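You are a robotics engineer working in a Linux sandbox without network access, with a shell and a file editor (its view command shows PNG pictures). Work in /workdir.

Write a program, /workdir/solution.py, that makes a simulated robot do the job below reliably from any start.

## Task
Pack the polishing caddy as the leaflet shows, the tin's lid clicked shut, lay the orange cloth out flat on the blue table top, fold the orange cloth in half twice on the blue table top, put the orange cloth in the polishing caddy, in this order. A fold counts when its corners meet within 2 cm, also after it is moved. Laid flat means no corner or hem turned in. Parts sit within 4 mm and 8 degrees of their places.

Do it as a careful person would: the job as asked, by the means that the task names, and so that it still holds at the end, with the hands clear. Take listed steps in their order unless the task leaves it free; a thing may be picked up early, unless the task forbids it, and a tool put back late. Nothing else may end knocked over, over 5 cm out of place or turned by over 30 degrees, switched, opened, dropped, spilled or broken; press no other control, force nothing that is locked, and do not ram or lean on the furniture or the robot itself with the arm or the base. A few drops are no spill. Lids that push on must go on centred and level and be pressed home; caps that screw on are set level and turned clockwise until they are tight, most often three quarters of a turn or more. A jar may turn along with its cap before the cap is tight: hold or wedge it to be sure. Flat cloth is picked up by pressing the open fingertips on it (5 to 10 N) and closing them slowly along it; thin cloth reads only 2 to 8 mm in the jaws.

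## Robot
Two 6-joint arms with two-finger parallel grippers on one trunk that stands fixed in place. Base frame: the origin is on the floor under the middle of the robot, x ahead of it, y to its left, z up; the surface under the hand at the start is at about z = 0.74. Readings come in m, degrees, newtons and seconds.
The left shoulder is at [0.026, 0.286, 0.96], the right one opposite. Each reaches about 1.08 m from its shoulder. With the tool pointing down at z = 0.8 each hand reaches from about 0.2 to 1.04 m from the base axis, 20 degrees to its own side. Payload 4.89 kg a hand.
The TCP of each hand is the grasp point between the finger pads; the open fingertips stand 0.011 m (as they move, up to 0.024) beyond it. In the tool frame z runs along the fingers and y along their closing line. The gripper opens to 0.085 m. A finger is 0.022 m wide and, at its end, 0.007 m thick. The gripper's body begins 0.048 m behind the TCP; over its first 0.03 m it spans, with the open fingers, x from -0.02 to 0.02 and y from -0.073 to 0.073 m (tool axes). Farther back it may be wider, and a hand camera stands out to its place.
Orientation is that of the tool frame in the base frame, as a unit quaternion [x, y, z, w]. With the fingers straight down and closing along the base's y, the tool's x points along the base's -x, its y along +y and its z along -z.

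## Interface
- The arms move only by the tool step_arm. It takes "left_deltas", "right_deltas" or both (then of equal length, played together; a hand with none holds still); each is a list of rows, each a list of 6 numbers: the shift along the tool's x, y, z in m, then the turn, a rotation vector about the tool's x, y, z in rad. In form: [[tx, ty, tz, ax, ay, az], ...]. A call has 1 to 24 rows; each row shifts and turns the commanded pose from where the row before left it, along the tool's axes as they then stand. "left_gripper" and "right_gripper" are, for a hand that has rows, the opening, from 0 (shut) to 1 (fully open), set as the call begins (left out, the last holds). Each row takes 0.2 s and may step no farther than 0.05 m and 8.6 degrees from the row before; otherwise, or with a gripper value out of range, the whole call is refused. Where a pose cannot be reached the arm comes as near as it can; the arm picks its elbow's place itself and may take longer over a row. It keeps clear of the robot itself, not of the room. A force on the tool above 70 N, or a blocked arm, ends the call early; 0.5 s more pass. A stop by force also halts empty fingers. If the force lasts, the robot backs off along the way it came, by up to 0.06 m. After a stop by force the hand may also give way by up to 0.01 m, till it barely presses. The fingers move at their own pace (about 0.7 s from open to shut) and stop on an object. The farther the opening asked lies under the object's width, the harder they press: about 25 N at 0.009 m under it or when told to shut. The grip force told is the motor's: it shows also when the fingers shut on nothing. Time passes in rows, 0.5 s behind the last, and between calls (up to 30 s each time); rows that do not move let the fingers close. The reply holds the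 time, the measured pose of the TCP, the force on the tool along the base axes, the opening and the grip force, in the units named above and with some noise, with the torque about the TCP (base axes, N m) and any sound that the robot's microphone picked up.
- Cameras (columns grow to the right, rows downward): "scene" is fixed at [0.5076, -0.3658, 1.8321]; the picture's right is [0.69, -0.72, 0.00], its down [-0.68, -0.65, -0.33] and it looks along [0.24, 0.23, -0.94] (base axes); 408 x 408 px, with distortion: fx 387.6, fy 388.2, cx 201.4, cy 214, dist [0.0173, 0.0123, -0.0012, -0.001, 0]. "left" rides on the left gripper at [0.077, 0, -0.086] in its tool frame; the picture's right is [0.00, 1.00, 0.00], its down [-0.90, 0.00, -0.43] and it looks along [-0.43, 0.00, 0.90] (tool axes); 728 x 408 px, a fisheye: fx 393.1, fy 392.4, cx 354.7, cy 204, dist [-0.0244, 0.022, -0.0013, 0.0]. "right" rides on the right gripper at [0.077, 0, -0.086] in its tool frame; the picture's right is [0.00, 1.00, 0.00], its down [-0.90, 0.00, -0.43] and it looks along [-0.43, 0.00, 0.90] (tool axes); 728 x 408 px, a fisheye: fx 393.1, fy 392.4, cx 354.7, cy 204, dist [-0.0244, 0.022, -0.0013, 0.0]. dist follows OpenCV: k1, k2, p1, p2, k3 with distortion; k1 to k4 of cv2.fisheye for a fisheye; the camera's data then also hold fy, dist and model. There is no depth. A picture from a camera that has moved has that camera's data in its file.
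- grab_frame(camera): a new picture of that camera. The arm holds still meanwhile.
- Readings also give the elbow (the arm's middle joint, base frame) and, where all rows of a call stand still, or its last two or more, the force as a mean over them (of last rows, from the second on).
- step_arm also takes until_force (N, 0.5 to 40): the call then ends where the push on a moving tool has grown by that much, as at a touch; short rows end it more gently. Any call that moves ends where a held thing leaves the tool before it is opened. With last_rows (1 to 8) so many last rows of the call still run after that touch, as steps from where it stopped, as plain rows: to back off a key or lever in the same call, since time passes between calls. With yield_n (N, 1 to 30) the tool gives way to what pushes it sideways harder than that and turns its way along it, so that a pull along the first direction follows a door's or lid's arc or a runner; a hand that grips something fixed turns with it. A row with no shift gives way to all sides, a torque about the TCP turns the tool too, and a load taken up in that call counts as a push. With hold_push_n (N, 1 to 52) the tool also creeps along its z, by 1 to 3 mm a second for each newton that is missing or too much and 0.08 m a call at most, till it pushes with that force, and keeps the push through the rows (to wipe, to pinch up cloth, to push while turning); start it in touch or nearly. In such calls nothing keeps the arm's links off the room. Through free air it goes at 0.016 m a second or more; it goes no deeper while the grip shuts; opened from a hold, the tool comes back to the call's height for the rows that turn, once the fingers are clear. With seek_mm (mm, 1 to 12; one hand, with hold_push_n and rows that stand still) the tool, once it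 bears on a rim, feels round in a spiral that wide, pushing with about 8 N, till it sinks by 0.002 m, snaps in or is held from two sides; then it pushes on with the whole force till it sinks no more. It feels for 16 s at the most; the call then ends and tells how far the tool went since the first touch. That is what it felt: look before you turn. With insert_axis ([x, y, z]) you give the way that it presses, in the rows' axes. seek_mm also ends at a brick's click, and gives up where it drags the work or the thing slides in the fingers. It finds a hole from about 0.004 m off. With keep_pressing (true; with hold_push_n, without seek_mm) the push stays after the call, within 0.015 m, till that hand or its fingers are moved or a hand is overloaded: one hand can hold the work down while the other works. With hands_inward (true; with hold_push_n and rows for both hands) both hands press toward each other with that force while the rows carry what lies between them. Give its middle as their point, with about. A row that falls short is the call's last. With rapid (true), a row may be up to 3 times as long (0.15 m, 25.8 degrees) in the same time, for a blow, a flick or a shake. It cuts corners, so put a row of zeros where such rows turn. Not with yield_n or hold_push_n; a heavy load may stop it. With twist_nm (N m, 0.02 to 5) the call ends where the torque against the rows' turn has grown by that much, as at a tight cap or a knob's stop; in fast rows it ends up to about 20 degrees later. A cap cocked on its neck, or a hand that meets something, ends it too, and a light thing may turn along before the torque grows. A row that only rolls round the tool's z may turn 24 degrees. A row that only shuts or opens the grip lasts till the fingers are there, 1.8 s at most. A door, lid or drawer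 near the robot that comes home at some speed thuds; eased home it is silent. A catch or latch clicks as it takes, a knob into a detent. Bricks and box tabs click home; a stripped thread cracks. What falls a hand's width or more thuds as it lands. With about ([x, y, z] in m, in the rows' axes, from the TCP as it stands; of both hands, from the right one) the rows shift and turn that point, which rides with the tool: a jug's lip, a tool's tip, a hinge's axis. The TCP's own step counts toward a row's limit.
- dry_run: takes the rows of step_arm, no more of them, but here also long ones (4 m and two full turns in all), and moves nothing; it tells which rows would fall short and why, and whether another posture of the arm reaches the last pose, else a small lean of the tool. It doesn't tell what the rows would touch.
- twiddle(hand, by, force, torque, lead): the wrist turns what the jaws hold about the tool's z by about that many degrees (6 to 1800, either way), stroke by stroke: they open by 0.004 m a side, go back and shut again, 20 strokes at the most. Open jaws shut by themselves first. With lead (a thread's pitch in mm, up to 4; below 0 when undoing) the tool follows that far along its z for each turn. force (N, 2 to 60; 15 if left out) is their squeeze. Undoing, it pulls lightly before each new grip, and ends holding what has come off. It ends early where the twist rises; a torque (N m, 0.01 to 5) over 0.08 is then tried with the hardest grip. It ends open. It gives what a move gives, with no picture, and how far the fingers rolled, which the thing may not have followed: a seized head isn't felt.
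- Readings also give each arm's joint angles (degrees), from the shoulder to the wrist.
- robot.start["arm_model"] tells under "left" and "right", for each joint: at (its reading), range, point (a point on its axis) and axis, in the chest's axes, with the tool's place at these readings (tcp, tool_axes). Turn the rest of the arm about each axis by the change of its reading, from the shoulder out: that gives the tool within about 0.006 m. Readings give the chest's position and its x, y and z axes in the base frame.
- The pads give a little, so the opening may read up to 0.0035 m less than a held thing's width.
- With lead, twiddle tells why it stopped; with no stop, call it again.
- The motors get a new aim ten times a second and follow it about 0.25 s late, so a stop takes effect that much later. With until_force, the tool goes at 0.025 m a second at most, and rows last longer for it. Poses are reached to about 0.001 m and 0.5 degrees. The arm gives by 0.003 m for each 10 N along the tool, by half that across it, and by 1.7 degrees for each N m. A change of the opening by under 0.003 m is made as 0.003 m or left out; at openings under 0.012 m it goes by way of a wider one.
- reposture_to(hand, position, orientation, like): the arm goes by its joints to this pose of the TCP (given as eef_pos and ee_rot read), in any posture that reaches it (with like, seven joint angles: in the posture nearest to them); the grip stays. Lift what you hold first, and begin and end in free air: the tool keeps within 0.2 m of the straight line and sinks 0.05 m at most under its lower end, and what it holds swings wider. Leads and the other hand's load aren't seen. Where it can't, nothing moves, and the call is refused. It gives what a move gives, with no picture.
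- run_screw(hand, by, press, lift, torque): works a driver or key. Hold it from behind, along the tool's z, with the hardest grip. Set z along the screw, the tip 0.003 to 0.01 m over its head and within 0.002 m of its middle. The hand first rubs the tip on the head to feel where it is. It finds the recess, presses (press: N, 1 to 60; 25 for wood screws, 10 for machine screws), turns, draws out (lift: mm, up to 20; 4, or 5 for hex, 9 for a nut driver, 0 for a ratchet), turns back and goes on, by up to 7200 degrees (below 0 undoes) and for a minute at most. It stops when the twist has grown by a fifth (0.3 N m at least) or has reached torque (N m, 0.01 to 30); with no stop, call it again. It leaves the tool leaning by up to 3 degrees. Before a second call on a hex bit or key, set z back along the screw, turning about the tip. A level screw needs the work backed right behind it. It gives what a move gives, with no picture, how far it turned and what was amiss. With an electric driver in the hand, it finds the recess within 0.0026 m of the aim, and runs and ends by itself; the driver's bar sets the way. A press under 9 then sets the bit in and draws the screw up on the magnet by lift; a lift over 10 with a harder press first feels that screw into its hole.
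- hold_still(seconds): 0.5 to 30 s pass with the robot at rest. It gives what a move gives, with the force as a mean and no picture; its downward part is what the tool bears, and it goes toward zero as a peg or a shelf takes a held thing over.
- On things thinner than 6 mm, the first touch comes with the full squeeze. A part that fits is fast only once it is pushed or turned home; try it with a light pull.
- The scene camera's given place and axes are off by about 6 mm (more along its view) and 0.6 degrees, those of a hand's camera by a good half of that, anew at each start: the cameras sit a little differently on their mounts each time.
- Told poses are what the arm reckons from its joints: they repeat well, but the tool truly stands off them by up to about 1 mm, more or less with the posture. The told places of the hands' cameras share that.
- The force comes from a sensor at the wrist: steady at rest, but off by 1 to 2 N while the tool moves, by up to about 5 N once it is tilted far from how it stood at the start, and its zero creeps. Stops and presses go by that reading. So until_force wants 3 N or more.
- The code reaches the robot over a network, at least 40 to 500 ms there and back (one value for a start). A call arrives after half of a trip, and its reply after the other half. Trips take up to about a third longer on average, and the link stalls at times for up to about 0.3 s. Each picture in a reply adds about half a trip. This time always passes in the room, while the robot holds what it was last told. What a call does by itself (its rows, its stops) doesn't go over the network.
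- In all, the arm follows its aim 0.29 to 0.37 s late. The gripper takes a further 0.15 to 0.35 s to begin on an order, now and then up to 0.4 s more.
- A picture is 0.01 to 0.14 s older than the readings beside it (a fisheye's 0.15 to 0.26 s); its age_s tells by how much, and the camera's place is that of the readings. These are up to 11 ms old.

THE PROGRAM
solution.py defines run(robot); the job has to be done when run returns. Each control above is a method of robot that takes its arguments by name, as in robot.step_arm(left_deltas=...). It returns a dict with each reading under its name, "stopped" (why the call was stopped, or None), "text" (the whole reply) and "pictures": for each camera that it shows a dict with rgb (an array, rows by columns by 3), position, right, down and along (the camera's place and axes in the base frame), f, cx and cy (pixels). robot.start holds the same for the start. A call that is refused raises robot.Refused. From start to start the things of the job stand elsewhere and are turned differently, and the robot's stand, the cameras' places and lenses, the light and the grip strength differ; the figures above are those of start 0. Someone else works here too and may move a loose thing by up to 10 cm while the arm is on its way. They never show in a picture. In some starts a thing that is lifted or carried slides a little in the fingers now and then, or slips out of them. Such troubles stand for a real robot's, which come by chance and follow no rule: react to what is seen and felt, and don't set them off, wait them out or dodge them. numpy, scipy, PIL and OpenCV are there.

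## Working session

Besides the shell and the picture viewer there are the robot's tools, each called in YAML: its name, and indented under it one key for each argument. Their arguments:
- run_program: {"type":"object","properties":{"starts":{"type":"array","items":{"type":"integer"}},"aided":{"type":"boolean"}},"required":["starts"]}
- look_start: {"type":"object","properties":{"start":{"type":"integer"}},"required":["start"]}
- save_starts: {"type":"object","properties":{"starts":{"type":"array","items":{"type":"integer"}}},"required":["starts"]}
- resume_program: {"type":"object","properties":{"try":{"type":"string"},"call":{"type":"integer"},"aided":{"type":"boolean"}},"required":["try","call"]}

Start 0 reads:
clock: 0.0
left_eef_pos: [0.5869, 0.1495, 1.0133]
left_ee_rot: [-0.001, 1.0, -0.001, 0.001]
left_ft_force: [0.0, 0.0, 0.0]
left_ft_torque: [0.0, 0.0, 0.0]
left_width: 0.0852
left_finger_force: 0.1
left_joint angles: [14.1, 14.0, 0.0, 93.4, 107.5, 89.9, 14.2]
left_elbow: [0.1581, 0.3881, 1.3721]
right_eef_pos: [0.6119, -0.3383, 0.9921]
right_ee_rot: [0.0, 1.0, 0.0, 0.0]
right_ft_force: [0.0, 0.0, 0.0]
right_ft_torque: [0.0, 0.0, 0.0]
right_width: 0.0852
right_finger_force: 0.1
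right_joint angles: [-5.5, 10.4, 0.0, 101.1, 111.5, 90.0, -5.5]
right_elbow: [0.137, -0.42, 1.3781]
chest position: [0.0002, -0.0001, 0.96]
chest axes: [[1.0, 0.0004, 0.0], [-0.0004, 1.0, 0.0], [0.0, 0.0, 1.0]]
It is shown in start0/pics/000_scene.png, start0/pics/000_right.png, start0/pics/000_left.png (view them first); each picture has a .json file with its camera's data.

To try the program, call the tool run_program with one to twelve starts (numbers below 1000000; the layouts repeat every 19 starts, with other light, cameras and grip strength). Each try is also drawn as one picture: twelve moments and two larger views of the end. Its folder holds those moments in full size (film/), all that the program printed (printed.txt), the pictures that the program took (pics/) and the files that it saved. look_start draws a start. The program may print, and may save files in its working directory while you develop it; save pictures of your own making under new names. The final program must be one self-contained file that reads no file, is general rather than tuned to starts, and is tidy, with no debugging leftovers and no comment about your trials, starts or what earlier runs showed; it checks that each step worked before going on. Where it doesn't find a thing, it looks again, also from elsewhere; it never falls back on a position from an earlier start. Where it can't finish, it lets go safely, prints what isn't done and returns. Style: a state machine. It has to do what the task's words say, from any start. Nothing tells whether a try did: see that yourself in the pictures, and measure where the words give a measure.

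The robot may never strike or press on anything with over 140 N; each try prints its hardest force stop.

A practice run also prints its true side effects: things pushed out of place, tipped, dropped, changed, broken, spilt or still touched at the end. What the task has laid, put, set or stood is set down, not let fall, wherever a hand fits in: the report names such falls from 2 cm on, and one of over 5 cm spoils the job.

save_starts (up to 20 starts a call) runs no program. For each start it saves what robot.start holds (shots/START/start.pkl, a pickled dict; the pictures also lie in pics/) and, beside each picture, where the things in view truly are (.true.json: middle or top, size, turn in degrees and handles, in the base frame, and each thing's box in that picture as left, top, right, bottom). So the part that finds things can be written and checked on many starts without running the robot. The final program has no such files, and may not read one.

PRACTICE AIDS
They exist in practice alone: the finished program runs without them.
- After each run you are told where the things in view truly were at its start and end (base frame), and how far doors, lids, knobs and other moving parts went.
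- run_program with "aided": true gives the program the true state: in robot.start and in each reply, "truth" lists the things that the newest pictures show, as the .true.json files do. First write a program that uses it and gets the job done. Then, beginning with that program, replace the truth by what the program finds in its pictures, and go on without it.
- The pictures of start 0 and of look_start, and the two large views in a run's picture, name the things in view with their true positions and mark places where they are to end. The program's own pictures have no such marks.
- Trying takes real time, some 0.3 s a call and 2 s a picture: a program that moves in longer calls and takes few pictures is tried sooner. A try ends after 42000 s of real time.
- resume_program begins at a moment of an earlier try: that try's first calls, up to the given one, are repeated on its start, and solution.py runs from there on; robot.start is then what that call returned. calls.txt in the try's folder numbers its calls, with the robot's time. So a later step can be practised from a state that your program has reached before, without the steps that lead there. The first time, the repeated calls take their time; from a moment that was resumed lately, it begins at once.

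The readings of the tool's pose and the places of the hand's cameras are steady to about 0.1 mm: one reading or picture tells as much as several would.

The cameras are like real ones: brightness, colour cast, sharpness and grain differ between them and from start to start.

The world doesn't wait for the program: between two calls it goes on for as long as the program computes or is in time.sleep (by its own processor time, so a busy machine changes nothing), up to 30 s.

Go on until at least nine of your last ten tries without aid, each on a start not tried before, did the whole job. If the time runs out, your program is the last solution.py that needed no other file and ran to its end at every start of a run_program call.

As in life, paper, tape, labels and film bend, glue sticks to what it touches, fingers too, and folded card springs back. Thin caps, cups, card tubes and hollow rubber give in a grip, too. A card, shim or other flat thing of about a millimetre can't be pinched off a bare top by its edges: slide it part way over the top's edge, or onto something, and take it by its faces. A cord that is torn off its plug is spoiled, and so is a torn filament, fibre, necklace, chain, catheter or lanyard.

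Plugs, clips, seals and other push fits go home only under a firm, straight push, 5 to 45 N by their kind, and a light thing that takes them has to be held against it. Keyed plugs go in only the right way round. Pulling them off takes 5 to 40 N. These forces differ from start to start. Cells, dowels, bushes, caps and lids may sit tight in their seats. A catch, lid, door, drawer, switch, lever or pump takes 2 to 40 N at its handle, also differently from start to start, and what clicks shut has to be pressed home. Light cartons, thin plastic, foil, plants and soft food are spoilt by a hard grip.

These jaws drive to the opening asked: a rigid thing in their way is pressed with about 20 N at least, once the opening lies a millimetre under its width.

```bash
cd /workdir; ls -laR . | head -50; cat start0/pics/*.json; nproc; free -g; python3 -V
```

```text
.:
total 16
drwxr-xr-x  4 agent agent 4096 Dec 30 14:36 .
drwxr-xr-x 22 root  root  4096 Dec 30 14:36 ..
drwxr-xr-x  2 agent agent 4096 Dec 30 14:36 pics
drwxr-xr-x  3 agent agent 4096 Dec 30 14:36 start0

./pics:
total 8
drwxr-xr-x 2 agent agent 4096 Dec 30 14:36 .
drwxr-xr-x 4 agent agent 4096 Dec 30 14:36 ..

./start0:
total 12
drwxr-xr-x 3 agent agent 4096 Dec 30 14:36 .
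drwxr-xr-x 4 agent agent 4096 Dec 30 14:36 ..
drwxr-xr-x 2 agent agent 4096 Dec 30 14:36 pics

./start0/pics:
total 940
drwxr-xr-x 2 agent agent   4096 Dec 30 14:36 .
drwxr-xr-x 3 agent agent   4096 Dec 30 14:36 ..
-rw-r--r-- 1 agent agent    268 Jan  1  1970 000_left.json
-rw-r--r-- 1 agent agent 332260 Jan  1  1970 000_left.png
-rw-r--r-- 1 agent agent    271 Jan  1  1970 000_right.json
-rw-r--r-- 1 agent agent 348308 Jan  1  1970 000_right.png
-rw-r--r-- 1 agent agent    276 Jan  1  1970 000_scene.json
-rw-r--r-- 1 agent agent 251203 Jan  1  1970 000_scene.png
{"position": [0.5098, 0.149, 1.0988], "right": [-0.0025, 1.0, -0.0026], "down": [0.9021, 0.0033, 0.4317], "along": [0.4317, -0.0012, -0.9021], "f": 393.1, "cx": 354.7, "cy": 204.0, "fy": 392.4, "dist": [-0.0244, 0.022, -0.0013, 0.0], "model": "fisheye", "age_s": 0.24}{"position": [0.5353, -0.3383, 1.0782], "right": [-0.0009, 1.0, -0.0011], "down": [0.9027, 0.0013, 0.4303], "along": [0.4303, -0.0005, -0.9027], "f": 393.1, "cx": 354.7, "cy": 204.0, "fy": 392.4, "dist": [-0.0244, 0.022, -0.0013, 0.0], "model": "fisheye", "age_s": 0.167}{"position": [0.5076, -0.3658, 1.8321], "right": [0.6929, -0.721, 0.0], "down": [-0.6804, -0.6538, -0.3312], "along": [0.2388, 0.2295, -0.9436], "f": 387.6, "cx": 201.4, "cy": 214.0, "fy": 388.2, "dist": [0.0173, 0.0123, -0.0012, -0.001, 0], "model": "radial", "age_s": 0.025}2
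               total        used        free      shared  buff/cache   available
Mem:               3           0           3           0           0           3
Swap:              0           0           0
Python 3.13.15
```

View /workdir/start0/pics/000_scene.png

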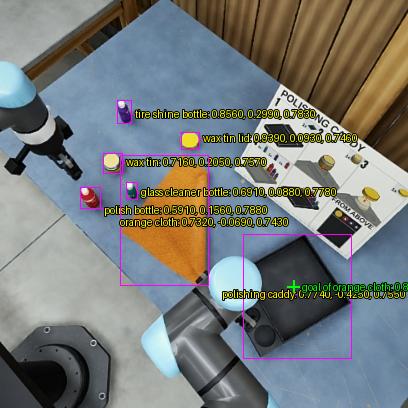

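View /workdir/start0/pics/000_left.png

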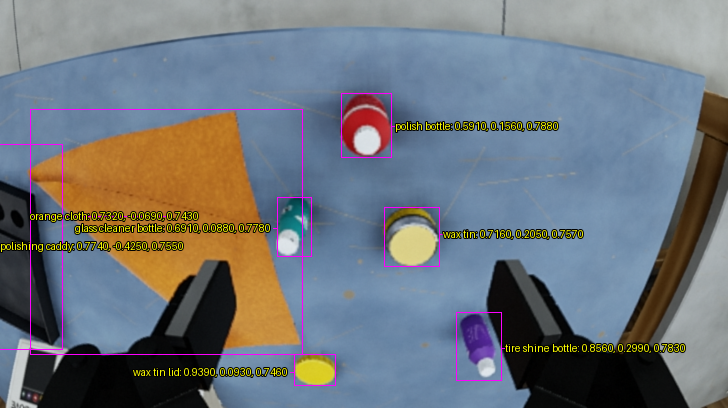

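View /workdir/start0/pics/000_right.png

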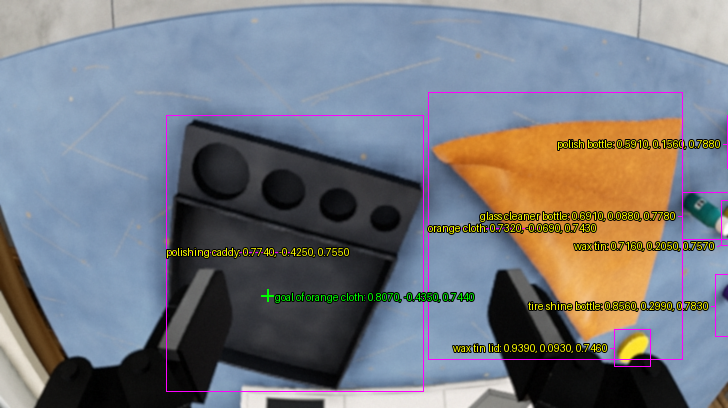

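save_starts:
  starts: [0,1,2,3,4,5,6,7,8,9,10,11,12,13,14,15,16,17,18]

```text
shots/0: start.pkl, pics/000_scene.true.json, pics/000_right.true.json, pics/000_left.true.json
shots/1: start.pkl, pics/000_scene.true.json, pics/000_right.true.json, pics/000_left.true.json
shots/2: start.pkl, pics/000_scene.true.json, pics/000_right.true.json, pics/000_left.true.json
shots/3: start.pkl, pics/000_scene.true.json, pics/000_right.true.json, pics/000_left.true.json
shots/4: start.pkl, pics/000_scene.true.json, pics/000_right.true.json, pics/000_left.true.json
shots/5: start.pkl, pics/000_scene.true.json, pics/000_right.true.json, pics/000_left.true.json
shots/6: start.pkl, pics/000_scene.true.json, pics/000_right.true.json, pics/000_left.true.json
shots/7: start.pkl, pics/000_scene.true.json, pics/000_right.true.json, pics/000_left.true.json
shots/8: start.pkl, pics/000_scene.true.json, pics/000_right.true.json, pics/000_left.true.json
shots/9: start.pkl, pics/000_scene.true.json, pics/000_right.true.json, pics/000_left.true.json
shots/10: start.pkl, pics/000_scene.true.json, pics/000_right.true.json, pics/000_left.true.json
shots/11: start.pkl, pics/000_scene.true.json, pics/000_right.true.json, pics/000_left.true.json
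shots/12: start.pkl, pics/000_scene.true.json, pics/000_right.true.json, pics/000_left.true.json
shots/13: start.pkl, pics/000_scene.true.json, pics/000_right.true.json, pics/000_left.true.json
shots/14: start.pkl, pics/000_scene.true.json, pics/000_right.true.json, pics/000_left.true.json
shots/15: start.pkl, pics/000_scene.true.json, pics/000_right.true.json, pics/000_left.true.json
shots/16: start.pkl, pics/000_scene.true.json, pics/000_right.true.json, pics/000_left.true.json
shots/17: start.pkl, pics/000_scene.true.json, pics/000_right.true.json, pics/000_left.true.json
shots/18: start.pkl, pics/000_scene.true.json, pics/000_right.true.json, pics/000_left.true.json
```

look_start:
  start: 1

```text
clock: 0.0
left_eef_pos: [0.6462, 0.2169, 1.0235]
left_ee_rot: [-0.001, 1.0, 0.0, 0.0]
left_ft_force: [0.0, 0.0, 0.0]
left_ft_torque: [0.0, 0.0, 0.0]
left_width: 0.0853
left_finger_force: 0.0
left_joint angles: [6.6, 17.4, 0.0, 87.4, 104.8, 90.0, 6.7]
left_elbow: [0.1852, 0.3979, 1.366]
right_eef_pos: [0.6241, -0.3574, 1.0117]
right_ee_rot: [-0.001, 1.0, -0.002, 0.001]
right_ft_force: [0.0, 0.0, 0.0]
right_ft_torque: [0.0, 0.0, 0.0]
right_width: 0.0853
right_finger_force: 0.0
right_joint angles: [-7.3, 10.7, 0.0, 97.7, 108.6, 90.2, -7.3]
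right_elbow: [0.1401, -0.4231, 1.378]
chest position: [0.0002, 0.0, 0.96]
chest axes: [[1.0, 0.0004, 0.0], [-0.0004, 1.0, 0.0], [0.0, 0.0, 1.0]]
pictures: runs/002_start1/pics/000_scene.png, runs/002_start1/pics/000_right.png, runs/002_start1/pics/000_left.png
```

```bash
cd /workdir; ls -R shots/0 runs; cat shots/0/pics/000_scene.true.json; echo; python3 -c "
import pickle
d=pickle.load(open('shots/0/start.pkl','rb'))
for k,v in d.items():
    if k=='pictures':
        for c,p in v.items(): print(c,{a:(b.shape if a=='rgb' else b) for a,b in p.items()})
    else: print(k,repr(v))
"; pip list 2>/dev/null
```

```text
runs:
002_start1

runs/002_start1:
pics

runs/002_start1/pics:
000_left.json
000_left.png
000_right.json
000_right.png
000_scene.json
000_scene.png

shots/0:
pics
start.pkl

shots/0/pics:
000_left.json
000_left.png
000_left.true.json
000_right.json
000_right.png
000_right.true.json
000_scene.json
000_scene.png
000_scene.true.json
{"time_s": 0.0, "things": [{"name": "polishing caddy", "centre": [0.774, -0.425, 0.755], "size": [0.22, 0.281, 0.03], "yaw": 73.0, "tilt": 0, "foot_top_z": [0.74, 0.77], "box": [243, 234, 351, 358]}, {"name": "wax tin", "centre": [0.716, 0.205, 0.757], "size": [0.054, 0.054, 0.034], "yaw": 72.0, "tilt": 0, "foot_top_z": [0.74, 0.774], "box": [103, 153, 122, 173]}, {"name": "polish bottle", "centre": [0.591, 0.156, 0.788], "size": [0.038, 0.038, 0.096], "yaw": 44.0, "tilt": 0, "foot_top_z": [0.74, 0.836], "box": [80, 187, 100, 208]}, {"name": "tire shine bottle", "centre": [0.856, 0.299, 0.783], "size": [0.032, 0.032, 0.086], "yaw": 56.0, "tilt": 0, "foot_top_z": [0.74, 0.826], "box": [117, 100, 131, 123]}, {"name": "glass cleaner bottle", "centre": [0.691, 0.088, 0.778], "size": [0.026, 0.026, 0.076], "yaw": -173.0, "tilt": 0, "foot_top_z":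 [0.74, 0.816], "box": [126, 182, 137, 199]}, {"name": "wax tin lid", "centre": [0.939, 0.093, 0.746], "size": [0.056, 0.056, 0.013], "yaw": -137.0, "tilt": 0, "foot_top_z": [0.74, 0.753], "box": [181, 132, 199, 149]}, {"name": "orange cloth", "centre": [0.732, -0.069, 0.743], "corners": [[0.587, 0.032, 0.741], [0.636, -0.271, 0.747], [0.894, -0.028, 0.757], [0.891, 0.076, 0.741]], "top_z": 0.763, "own_corners": [[0.587, 0.032, 0.741], [0.636, -0.271, 0.747], [0.706, 0.022, 0.742], [0.891, 0.076, 0.741]], "lies_open": 0.64, "box": [120, 155, 208, 285]}, {"name": "blue table top", "top": [0.91, -0.12, 0.74], "size": [1.38, 0.78], "yaw": -90.0}, {"name": "polishing caddy", "top": [0.807, -0.435, 0.744], "size": [0.21, 0.202], "yaw": 73.0}]}
stopped None
text 'clock: 0.0\nleft_eef_pos: [0.5869, 0.1495, 1.0133]\nleft_ee_rot: [-0.001, 1.0, -0.001, 0.001]\nleft_ft_force: [0.0, 0.0, 0.0]\nleft_ft_torque: [0.0, 0.0, 0.0]\nleft_width: 0.0852\nleft_finger_force: 0.1\nleft_joint angles: [14.1, 14.0, 0.0, 93.4, 107.5, 89.9, 14.2]\nleft_elbow: [0.1581, 0.3881, 1.3721]\nright_eef_pos: [0.6119, -0.3383, 0.9921]\nright_ee_rot: [0.0, 1.0, 0.0, 0.0]\nright_ft_force: [0.0, 0.0, 0.0]\nright_ft_torque: [0.0, 0.0, 0.0]\nright_width: 0.0852\nright_finger_force: 0.1\nright_joint angles: [-5.5, 10.4, 0.0, 101.1, 111.5, 90.0, -5.5]\nright_elbow: [0.137, -0.42, 1.3781]\nchest position: [0.0002, -0.0001, 0.96]\nchest axes: [[1.0, 0.0004, 0.0], [-0.0004, 1.0, 0.0], [0.0, 0.0, 1.0]]'
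clock 0.0
left_eef_pos [0.5869, 0.1495, 1.0133]
left_ee_rot [-0.001, 1.0, -0.001, 0.001]
left_ft_force [0.0, 0.0, 0.0]
left_ft_torque [0.0, 0.0, 0.0]
left_width 0.0852
left_finger_force 0.1
left_joint angles [14.1, 14.0, 0.0, 93.4, 107.5, 89.9, 14.2]
left_elbow [0.1581, 0.3881, 1.3721]
right_eef_pos [0.6119, -0.3383, 0.9921]
right_ee_rot [0.0, 1.0, 0.0, 0.0]
right_ft_force [0.0, 0.0, 0.0]
right_ft_torque [0.0, 0.0, 0.0]
right_width 0.0852
right_finger_force 0.1
right_joint angles [-5.5, 10.4, 0.0, 101.1, 111.5, 90.0, -5.5]
right_elbow [0.137, -0.42, 1.3781]
chest position [0.0002, -0.0001, 0.96]
chest axes [[1.0, 0.0004, 0.0], [-0.0004, 1.0, 0.0], [0.0, 0.0, 1.0]]
scene {'position': array([ 0.5076, -0.3658,  1.8321]), 'right': array([ 0.6929, -0.721 ,  0.    ]), 'down': array([-0.6804, -0.6538, -0.3312]), 'along': array([ 0.2388,  0.2295, -0.9436]), 'f': 387.6, 'cx': 201.4, 'cy': 214.0, 'fy': 388.2, 'dist': array([ 0.0173,  0.0123, -0.0012, -0.001 ,  0.    ]), 'model': 'radial', 'age_s': 0.025, 'rgb': (408, 408, 3)}
right {'position': array([ 0.5353, -0.3383,  1.0782]), 'right': array([-9.0e-04,  1.0e+00, -1.1e-03]), 'down': array([0.9027, 0.0013, 0.4303]), 'along': array([ 4.303e-01, -5.000e-04, -9.027e-01]), 'f': 393.1, 'cx': 354.7, 'cy': 204.0, 'fy': 392.4, 'dist': array([-0.0244,  0.022 , -0.0013,  0.    ]), 'model': 'fisheye', 'age_s': 0.167, 'rgb': (408, 728, 3)}
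left {'position': array([0.5098, 0.149 , 1.0988]), 'right': array([-0.0025,  1.    , -0.0026]), 'down': array([0.9021, 0.0033, 0.4317]), 'along': array([ 0.4317, -0.0012, -0.9021]), 'f': 393.1, 'cx': 354.7, 'cy': 204.0, 'fy': 392.4, 'dist': array([-0.0244,  0.022 , -0.0013,  0.    ]), 'model': 'fisheye', 'age_s': 0.24, 'rgb': (408, 728, 3)}
arm_model {'left': {'at': [14.1, 13.97, 0.0, 93.43, 107.5, 89.93, 14.2], 'range': [[-170.0, 170.0], [-95.0, 112.0], [0.0, 0.0], [2.0, 164.0], [-66.0, 273.0], [-170.0, 170.0], [-175.0, 175.0]], 'point': [[0.06, 0.42, 0.0], [0.0264, 0.2862, 0.0], [0.0264, 0.2862, 0.0], [0.1578, 0.3882, 0.4124], [0.5206, 0.2971, 0.2952], [0.4897, 0.1739, 0.2952], [0.5868, 0.1494, 0.1954]], 'axis': [[0.0, 0.0, -1.0], [0.2435, 0.9699, 0.0], [0.0, 0.0, 0.0], [0.2435, 0.9699, 0.0], [-0.2435, -0.9699, 0.0], [0.9699, -0.2435, 0.0018], [-0.0014, 0.0016, 1.0]], 'slides': [False, False, False, False, False, False, False], 'tcp': [0.587, 0.1492, 0.0533], 'tool_axes': [[-1.0, -0.0018, -0.0014], [-0.0018, 1.0, -0.0016], [0.0014, -0.0016, -1.0]]}, 'right': {'at': [-5.49, 10.43, 0.0, 101.13, 111.55, 90.01, -5.5], 'range': [[-170.0, 170.0], [-95.0, 112.0], [0.0, 0.0], [2.0, 164.0], [-66.0, 273.0], [-170.0, 170.0], [-175.0, 175.0]], 'point': [[0.06, -0.42, 0.0], [0.0732, -0.2826, 0.0], [0.0732, -0.2826, 0.0], [0.1373, -0.4204, 0.418], [0.5002, -0.4553, 0.2739], [0.5123, -0.3289, 0.2739], [0.6119, -0.3385, 0.1739]], 'axis': [[0.0, 0.0, 1.0], [0.0957, 0.9954, 0.0], [0.0, 0.0, 0.0], [0.0957, 0.9954, 0.0], [-0.0957, -0.9954, 0.0], [-0.9954, 0.0957, 0.0002], [-0.0002, -0.0002, -1.0]], 'slides': [False, False, False, False, False, False, False], 'tcp': [0.6118, -0.3385, 0.0318], 'tool_axes': [[-1.0, -0.0002, 0.0002], [-0.0002, 1.0, -0.0002], [-0.0002, -0.0002, -1.0]]}}
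```

View /workdir/runs/002_start1/pics/000_scene.png

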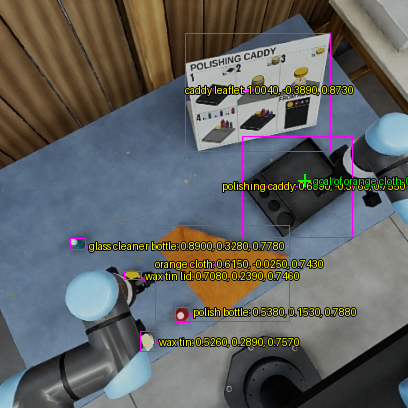

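```bash
cd /workdir; mkdir -p tmp; cat > tools_sheet.py <<'E'
import pickle, numpy as np, cv2, json
from PIL import Image
for g,rng in enumerate([range(0,12),range(12,19)]):
    ims=[]
    for s in rng:
        d=pickle.load(open(f'shots/{s}/start.pkl','rb'))
        im=d['pictures']['scene']['rgb'].copy()
        im=cv2.resize(im,(480,480),interpolation=cv2.INTER_CUBIC)
        cv2.putText(im,str(s),(5,25),0,0.9,(255,0,0),2)
        ims.append(im)
    while len(ims)%4: ims.append(np.zeros_like(ims[0]))
    Image.fromarray(np.vstack([np.hstack(ims[i:i+4]) for i in range(0,len(ims),4)])).save(f'tmp/sheet{g}.png')
for s in range(19):
    T={}
    for c in ['scene','left','right']:
        for t in json.load(open(f'shots/{s}/pics/000_{c}.true.json'))['things']:
            T[t['name']+('_top' if 'top' in t else '')]=t
    d=pickle.load(open(f'shots/{s}/start.pkl','rb'))
    print('==',s,d['left_eef_pos'],d['right_eef_pos'],d['pictures']['scene']['position'],d['pictures']['scene']['rgb'].shape,d['pictures']['scene']['f'],d['pictures']['left']['rgb'].shape,d['pictures']['left']['f'],d['pictures']['left']['model'])
    for k,t in T.items():
        print('  ',k,{a:b for a,b in t.items() if a not in('name','box','tilt','foot_top_z')})
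E
python3 tools_sheet.py > tmp/layouts.txt; head -c 14000 tmp/layouts.txt
```

```text
== 0 [0.5869, 0.1495, 1.0133] [0.6119, -0.3383, 0.9921] [ 0.5076 -0.3658  1.8321] (408, 408, 3) 387.6 (408, 728, 3) 393.1 fisheye
   polishing caddy {'centre': [0.774, -0.425, 0.755], 'size': [0.22, 0.281, 0.03], 'yaw': 73.0}
   wax tin {'centre': [0.716, 0.205, 0.757], 'size': [0.054, 0.054, 0.034], 'yaw': 72.0}
   polish bottle {'centre': [0.591, 0.156, 0.788], 'size': [0.038, 0.038, 0.096], 'yaw': 44.0}
   tire shine bottle {'centre': [0.856, 0.299, 0.783], 'size': [0.032, 0.032, 0.086], 'yaw': 56.0}
   glass cleaner bottle {'centre': [0.691, 0.088, 0.778], 'size': [0.026, 0.026, 0.076], 'yaw': -173.0}
   wax tin lid {'centre': [0.939, 0.093, 0.746], 'size': [0.056, 0.056, 0.013], 'yaw': -137.0}
   orange cloth {'centre': [0.732, -0.069, 0.743], 'corners': [[0.587, 0.032, 0.741], [0.636, -0.271, 0.747], [0.894, -0.028, 0.757], [0.891, 0.076, 0.741]], 'top_z': 0.763, 'own_corners': [[0.587, 0.032, 0.741], [0.636, -0.271, 0.747], [0.706, 0.022, 0.742], [0.891, 0.076, 0.741]], 'lies_open': 0.64}
   blue table top_top {'top': [0.91, -0.12, 0.74], 'size': [1.38, 0.78], 'yaw': -90.0}
   polishing caddy_top {'top': [0.807, -0.435, 0.744], 'size': [0.21, 0.202], 'yaw': 73.0}
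== 1 [0.6462, 0.2169, 1.0235] [0.6241, -0.3574, 1.0117] [0.5628 0.0714 1.8526] (408, 408, 3) 346.3 (408, 728, 3) 393.1 fisheye
   polishing caddy {'centre': [0.699, -0.376, 0.755], 'size': [0.22, 0.281, 0.03], 'yaw': 5.0}
   wax tin {'centre': [0.526, 0.289, 0.757], 'size': [0.054, 0.054, 0.034], 'yaw': -88.0}
   polish bottle {'centre': [0.538, 0.153, 0.788], 'size': [0.038, 0.038, 0.096], 'yaw': -120.0}
   tire shine bottle {'centre': [0.725, 0.394, 0.783], 'size': [0.032, 0.032, 0.086], 'yaw': -28.0}
   glass cleaner bottle {'centre': [0.89, 0.328, 0.778], 'size': [0.026, 0.026, 0.076], 'yaw': 91.0}
   wax tin lid {'centre': [0.708, 0.239, 0.746], 'size': [0.056, 0.056, 0.013], 'yaw': -127.0}
   orange cloth {'centre': [0.615, -0.025, 0.743], 'corners': [[0.468, 0.075, 0.741], [0.521, -0.228, 0.747], [0.777, 0.018, 0.757], [0.772, 0.122, 0.741]], 'top_z': 0.763, 'own_corners': [[0.468, 0.075, 0.741], [0.521, -0.228, 0.747], [0.588, 0.065, 0.742], [0.772, 0.122, 0.741]], 'lies_open': 0.64}
   blue table top_top {'top': [0.86, -0.07, 0.74], 'size': [1.38, 0.78], 'yaw': -90.0}
   polishing caddy_top {'top': [0.702, -0.41, 0.744], 'size': [0.21, 0.202], 'yaw': 5.0}
   caddy leaflet {'centre': [1.004, -0.389, 0.873], 'size': [0.42, 0.193, 0.265], 'yaw': -108.0}
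== 2 [0.3891, 0.6144, 1.0057] [0.6954, -0.3005, 1.0186] [0.0155 0.6961 2.0415] (408, 408, 3) 528.5 (408, 728, 3) 393.1 fisheye
   polishing caddy {'centre': [0.623, -0.321, 0.755], 'size': [0.22, 0.281, 0.03], 'yaw': 49.0}
   wax tin {'centre': [0.487, 0.24, 0.757], 'size': [0.054, 0.054, 0.034], 'yaw': -153.0}
   polish bottle {'centre': [0.779, 0.235, 0.788], 'size': [0.038, 0.038, 0.096], 'yaw': -23.0}
   tire shine bottle {'centre': [0.774, 0.177, 0.783], 'size': [0.032, 0.032, 0.086], 'yaw': 100.0}
   glass cleaner bottle {'centre': [0.606, 0.449, 0.778], 'size': [0.026, 0.026, 0.076], 'yaw': 156.0}
   wax tin lid {'centre': [0.381, 0.307, 0.746], 'size': [0.056, 0.056, 0.013], 'yaw': 125.0}
   orange cloth {'centre': [0.532, 0.081, 0.743], 'corners': [[0.386, 0.182, 0.741], [0.436, -0.121, 0.747], [0.694, 0.122, 0.757], [0.691, 0.226, 0.741]], 'top_z': 0.763, 'own_corners': [[0.386, 0.182, 0.741], [0.436, -0.121, 0.747], [0.506, 0.172, 0.742], [0.691, 0.226, 0.741]], 'lies_open': 0.64}
   blue table top_top {'top': [0.71, 0.03, 0.74], 'size': [1.38, 0.78], 'yaw': -90.0}
   polishing caddy_top {'top': [0.649, -0.343, 0.744], 'size': [0.21, 0.202], 'yaw': 49.0}
   caddy leaflet {'centre': [0.975, -0.157, 0.873], 'size': [0.42, 0.193, 0.265], 'yaw': -91.0}
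== 3 [0.5946, 0.2063, 1.0447] [0.5404, -0.2988, 0.9893] [ 0.0511 -0.7149  1.4535] (408, 408, 3) 406.5 (408, 728, 3) 393.1 fisheye
   polishing caddy {'centre': [0.593, -0.405, 0.755], 'size': [0.22, 0.281, 0.03], 'yaw': -18.0}
   wax tin {'centre': [0.592, 0.236, 0.757], 'size': [0.054, 0.054, 0.034], 'yaw': -125.0}
   polish bottle {'centre': [0.66, 0.149, 0.788], 'size': [0.038, 0.038, 0.096], 'yaw': 153.0}
   tire shine bottle {'centre': [0.724, 0.156, 0.783], 'size': [0.032, 0.032, 0.086], 'yaw': -27.0}
   glass cleaner bottle {'centre': [0.583, 0.358, 0.778], 'size': [0.026, 0.026, 0.076], 'yaw': -3.0}
   wax tin lid {'centre': [0.749, 0.343, 0.746], 'size': [0.056, 0.056, 0.013], 'yaw': 26.0}
   orange cloth {'centre': [0.582, -0.019, 0.743], 'corners': [[0.437, 0.082, 0.741], [0.486, -0.221, 0.747], [0.744, 0.022, 0.757], [0.741, 0.126, 0.741]], 'top_z': 0.763, 'own_corners': [[0.437, 0.082, 0.741], [0.486, -0.221, 0.747], [0.556, 0.072, 0.742], [0.741, 0.126, 0.741]], 'lies_open': 0.64}
   blue table top_top {'top': [0.76, -0.07, 0.74], 'size': [1.38, 0.78], 'yaw': -90.0}
   polishing caddy_top {'top': [0.582, -0.437, 0.744], 'size': [0.21, 0.202], 'yaw': -18.0}
   caddy leaflet {'centre': [0.902, -0.336, 0.873], 'size': [0.42, 0.193, 0.265], 'yaw': -86.0}
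== 4 [0.5126, 0.2264, 1.0346] [0.5371, -0.1613, 1.0567] [-0.1188  1.0738  2.196 ] (408, 408, 3) 561.7 (408, 728, 3) 393.1 fisheye
   polishing caddy {'centre': [0.63, -0.284, 0.755], 'size': [0.22, 0.281, 0.03], 'yaw': 142.0}
   wax tin {'centre': [0.527, 0.323, 0.757], 'size': [0.054, 0.054, 0.034], 'yaw': -117.0}
   polish bottle {'centre': [0.567, 0.542, 0.788], 'size': [0.038, 0.038, 0.096], 'yaw': -83.0}
   tire shine bottle {'centre': [0.745, 0.13, 0.783], 'size': [0.032, 0.032, 0.086], 'yaw': -78.0}
   glass cleaner bottle {'centre': [0.505, 0.425, 0.778], 'size': [0.026, 0.026, 0.076], 'yaw': -67.0}
   wax tin lid {'centre': [0.742, 0.356, 0.746], 'size': [0.056, 0.056, 0.013], 'yaw': -139.0}
   orange cloth {'centre': [0.488, 0.151, 0.743], 'corners': [[0.342, 0.252, 0.741], [0.392, -0.051, 0.747], [0.651, 0.192, 0.756], [0.647, 0.297, 0.741]], 'top_z': 0.762, 'own_corners': [[0.342, 0.252, 0.741], [0.392, -0.051, 0.747], [0.462, 0.242, 0.742], [0.647, 0.297, 0.741]], 'lies_open': 0.64}
   blue table top_top {'top': [0.71, 0.08, 0.74], 'size': [1.38, 0.78], 'yaw': -90.0}
   polishing caddy_top {'top': [0.651, -0.257, 0.744], 'size': [0.21, 0.202], 'yaw': 142.0}
== 5 [0.5468, 0.1237, 1.0319] [0.5447, -0.4264, 1.0158] [ 0.0177 -0.8001  1.3814] (408, 408, 3) 350.0 (408, 728, 3) 393.1 fisheye
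   polishing caddy {'centre': [0.564, -0.453, 0.755], 'size': [0.22, 0.281, 0.03], 'yaw': 170.0}
   wax tin {'centre': [0.753, 0.336, 0.757], 'size': [0.054, 0.054, 0.034], 'yaw': 64.0}
   polish bottle {'centre': [0.593, 0.206, 0.788], 'size': [0.038, 0.038, 0.096], 'yaw': -119.0}
   tire shine bottle {'centre': [0.58, 0.375, 0.783], 'size': [0.032, 0.032, 0.086], 'yaw': 3.0}
   glass cleaner bottle {'centre': [0.614, 0.322, 0.778], 'size': [0.026, 0.026, 0.076], 'yaw': -44.0}
   wax tin lid {'centre': [0.416, 0.161, 0.746], 'size': [0.056, 0.056, 0.013], 'yaw': -5.0}
   orange cloth {'centre': [0.522, -0.012, 0.743], 'corners': [[0.38, 0.095, 0.741], [0.417, -0.21, 0.747], [0.686, 0.022, 0.757], [0.686, 0.126, 0.741]], 'top_z': 0.763, 'own_corners': [[0.38, 0.095, 0.741], [0.417, -0.21, 0.747], [0.5, 0.079, 0.742], [0.686, 0.126, 0.741]], 'lies_open': 0.64}
   blue table top_top {'top': [0.76, -0.07, 0.74], 'size': [1.38, 0.78], 'yaw': -90.0}
   polishing caddy_top {'top': [0.57, -0.419, 0.744], 'size': [0.21, 0.202], 'yaw': 170.0}
   caddy leaflet {'centre': [0.857, -0.389, 0.873], 'size': [0.42, 0.193, 0.265], 'yaw': -82.0}
== 6 [0.6178, 0.2863, 1.026] [0.6017, -0.3178, 1.042] [ 0.1949 -0.1675  1.8661] (408, 408, 3) 373.2 (408, 728, 3) 393.1 fisheye
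   polishing caddy {'centre': [0.648, -0.296, 0.755], 'size': [0.22, 0.281, 0.03], 'yaw': 157.0}
   wax tin {'centre': [0.66, 0.492, 0.757], 'size': [0.054, 0.054, 0.034], 'yaw': -57.0}
   polish bottle {'centre': [0.444, 0.236, 0.788], 'size': [0.038, 0.038, 0.096], 'yaw': -131.0}
   tire shine bottle {'centre': [0.418, 0.472, 0.783], 'size': [0.032, 0.032, 0.086], 'yaw': -104.0}
   glass cleaner bottle {'centre': [0.453, 0.312, 0.778], 'size': [0.026, 0.026, 0.076], 'yaw': -75.0}
   wax tin lid {'centre': [0.592, 0.376, 0.746], 'size': [0.056, 0.056, 0.013], 'yaw': -62.0}
   orange cloth {'centre': [0.532, 0.081, 0.743], 'corners': [[0.386, 0.182, 0.741], [0.436, -0.121, 0.747], [0.694, 0.122, 0.757], [0.691, 0.226, 0.741]], 'top_z': 0.763, 'own_corners': [[0.386, 0.182, 0.741], [0.436, -0.121, 0.747], [0.506, 0.172, 0.742], [0.691, 0.226, 0.741]], 'lies_open': 0.64}
   blue table top_top {'top': [0.71, 0.03, 0.74], 'size': [1.38, 0.78], 'yaw': -90.0}
   polishing caddy_top {'top': [0.661, -0.265, 0.744], 'size': [0.21, 0.202], 'yaw': 157.0}
   caddy leaflet {'centre': [0.951, -0.158, 0.873], 'size': [0.42, 0.193, 0.265], 'yaw': -83.0}
== 7 [0.5033, 0.2465, 1.0653] [0.6676, -0.3464, 1.0014] [0.5813 0.6763 1.4894] (408, 408, 3) 402.5 (408, 728, 3) 393.1 fisheye
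   polishing caddy {'centre': [0.816, -0.272, 0.755], 'size': [0.22, 0.281, 0.03], 'yaw': 93.0}
   wax tin {'centre': [0.689, 0.354, 0.757], 'size': [0.054, 0.054, 0.034], 'yaw': 40.0}
   polish bottle {'centre': [0.654, 0.226, 0.788], 'size': [0.038, 0.038, 0.096], 'yaw': -63.0}
   tire shine bottle {'centre': [0.58, 0.271, 0.783], 'size': [0.032, 0.032, 0.086], 'yaw': -178.0}
   glass cleaner bottle {'centre': [0.825, 0.342, 0.778], 'size': [0.026, 0.026, 0.076], 'yaw': 75.0}
   wax tin lid {'centre': [1.017, 0.191, 0.746], 'size': [0.056, 0.056, 0.013], 'yaw': 154.0}
   orange cloth {'centre': [0.732, 0.031, 0.743], 'corners': [[0.586, 0.132, 0.741], [0.636, -0.171, 0.747], [0.894, 0.072, 0.757], [0.891, 0.176, 0.741]], 'top_z': 0.763, 'own_corners': [[0.586, 0.132, 0.741], [0.636, -0.171, 0.747], [0.706, 0.122, 0.742], [0.891, 0.176, 0.741]], 'lies_open': 0.64}
   blue table top_top {'top': [0.91, -0.02, 0.74], 'size': [1.38, 0.78], 'yaw': -90.0}
   polishing caddy_top {'top': [0.85, -0.27, 0.744], 'size': [0.21, 0.202], 'yaw': 93.0}
== 8 [0.6776, 0.3161, 1.049] [0.6522, -0.315, 0.9956] [0.2576 0.0691 1.8027] (408, 408, 3) 434.2 (408, 728, 3) 393.1 fisheye
   polishing caddy {'centre': [0.796, -0.262, 0.755], 'size': [0.22, 0.281, 0.03], 'yaw': 1.0}
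   wax tin {'centre': [0.662, 0.201, 0.757], 'size': [0.054, 0.054, 0.034], 'yaw': 36.0}
   polish bottle {'centre': [0.769, 0.218, 0.788], 'size': [0.038, 0.038, 0.096], 'yaw': -45.0}
   tire shine bottle {'centre': [0.548, 0.161, 0.783], 'size': [0.032, 0.032, 0.086], 'yaw': -10.0}
   glass cleaner bottle {'centre': [0.553, 0.285, 0.778], 'size': [0.026, 0.026, 0.076], 'yaw': -72.0}
   wax tin lid {'centre': [0.601, 0.42, 0.746], 'size': [0.056, 0.056, 0.013], 'yaw': -1.0}
   orange cloth {'centre': [0.732, 0.031, 0.743], 'corners': [[0.586, 0.132, 0.741], [0.636, -0.171, 0.747], [0.894, 0.072, 0.757], [0.891, 0.176, 0.741]], 'top_z': 0.763, 'own_corners': [[0.586, 0.132, 0.741], [0.636, -0.171, 0.747], [0.706, 0.122, 0.742], [0.891, 0.176, 0.741]], 'lies_open': 0.64}
   blue table top_top {'top': [0.91, -0.02, 0.74], 'size': [1.38, 0.78], 'yaw': -90.0}
   polishing caddy_top {'top': [0.797, -0.296, 0.744], 'size': [0.21, 0.202], 'yaw': 1.0}
== 9 [0.5523, 0.0937, 1.0768] [0.4874, -0.368, 0.9943] [-0.1537 -0.9101  2.2486] (408, 408, 3) 561.7 (408, 728, 3) 393.1 fisheye
   polishing caddy {'centre': [0.6, -0.446, 0.755], 'size': [0.22, 0.281, 0.03], 'yaw': -173.0}
   wax tin {'centre': [0.56, 0.21, 0.757], 'size': [0.054, 0.054, 0.034], 'yaw': 1.0}
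   polish bottle {'centre': [0.868, 0.261, 0.788], 'size': [0.038, 0.038, 0.096], 'yaw': 35.0}
   tire shine bottle {'centre': [0.704, 0.2, 0.783], 'size': [0.032, 0.032, 0.086], 'yaw': -23.0}
   glass cleaner bottle {'centre': [0.751, 0.263, 0.778], 'size': [0.026, 0.026, 0.076], 'yaw': -99.0}
   wax tin lid {'centre': [0.574, 0.411, 0.746], 'size': [0.056, 0.056, 0.013], 'yaw': -154.0}
   orange cloth {'centre': [0.609, 0.028, 0.743], 'corners': [[0.465, 0.131, 0.741], [0.511, -0.173, 0.747], [0.772, 0.067, 0.757], [0.77, 0.171, 0.741]], 'top_z': 0.763, 'own_corners': [[0.465, 0.131, 0.741], [0.511, -0.173, 0.747], [0.585, 0.119, 0.742], [0.77, 0.171, 0.741]], 'lies_open': 0.64}
   blue table top_top {'top': [0.76, -0.07, 0.74], 'size': [1.38, 0.78], 'yaw': -90.0}
   polishing caddy_top {'top': [0.596, -0.412, 0.744], 'size': [0.21, 0.202], 'yaw': -173.0}
== 10 [0.5487, 0.1176, 0.9997] [0.4947, -0.3755, 1.0315] [ 0.3477 -0.9945  1.4256] (408, 408, 3) 375.6 (408, 728, 3) 393.1 fisheye
   polishing caddy {'centre': [0.772, -0.531, 0.755], 'size': [0.22, 0.281, 0.03], 'yaw': 123.0}
   wax tin {'centre': [0.734, 0.109, 0.757], 'size': [0.054, 0.054, 0.034], 'yaw': -112.0}
   polish bottle {'centre': [0.917, 0.057, 0.788], 'size': [0.038, 0.038, 0.096], 'yaw': 28.0}
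   tire shine bottle {'centre': [0.803, 0.313, 0.783], 'size': [0.032, 0.032, 0.086], 'yaw': -164.0}
   glass cleaner bottle {'centre': [0.849, 0.127, 0.778], 'size': [0.026, 0.026, 0.076], 'yaw': -73.0}
   wax tin lid {'centre': [0.584, 0.25, 0.746], 'size': [0.056, 0.056, 0.013], 'yaw': -138.0}
   orange cloth {'centre': [0.682, -0.069, 0.743], 'corners': [[0.537, 0.032, 0.741], [0.586, -0.271, 0.747], [0.844, -0.028, 0.757], [0.841, 0.076, 0.741]], 'top_z': 0.763, 'own_corners': [[0.537, 0.032, 0.741], [0.586, -0.271, 0.747], [0.656, 0.022, 0.742], [0.841, 0.076, 0.741]], 'lies_open': 0.64}
   blue table top_top {'top': [0.86, -0.12, 0.74], 'size': [1.38, 0.78], 'yaw': -90.0}
   polishing caddy_top {'top': [0.801, -0.512, 0.744], 'size': [0.21, 0.202], 'yaw': 123.0}
== 11 [0.5898, 0.275, 1.0398] [0.5802, -0.2332, 1.0812] [ 0.1134 -0.5987  1.3754] (408, 408, 3) 317.8 (408, 728, 3) 393.1 fisheye
   polishing caddy {'centre': [0.805, -0.268, 0.755], 'size': [0.22, 0.281, 0.03], 'yaw': 99.0}
   wax tin {'centre': [0.939, 0.28, 0.757], 'size': [0.054, 0.054, 0.034], 'yaw': -146.0}
   polish bottle {'centre': [0.794, 0.336, 0.788], 'size': [0.038, 0.038, 0.096], 'yaw': 120.0}
   tire shine bottle {'centre': [0.783, 0.418, 0.783], 'size': [0.032, 
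```

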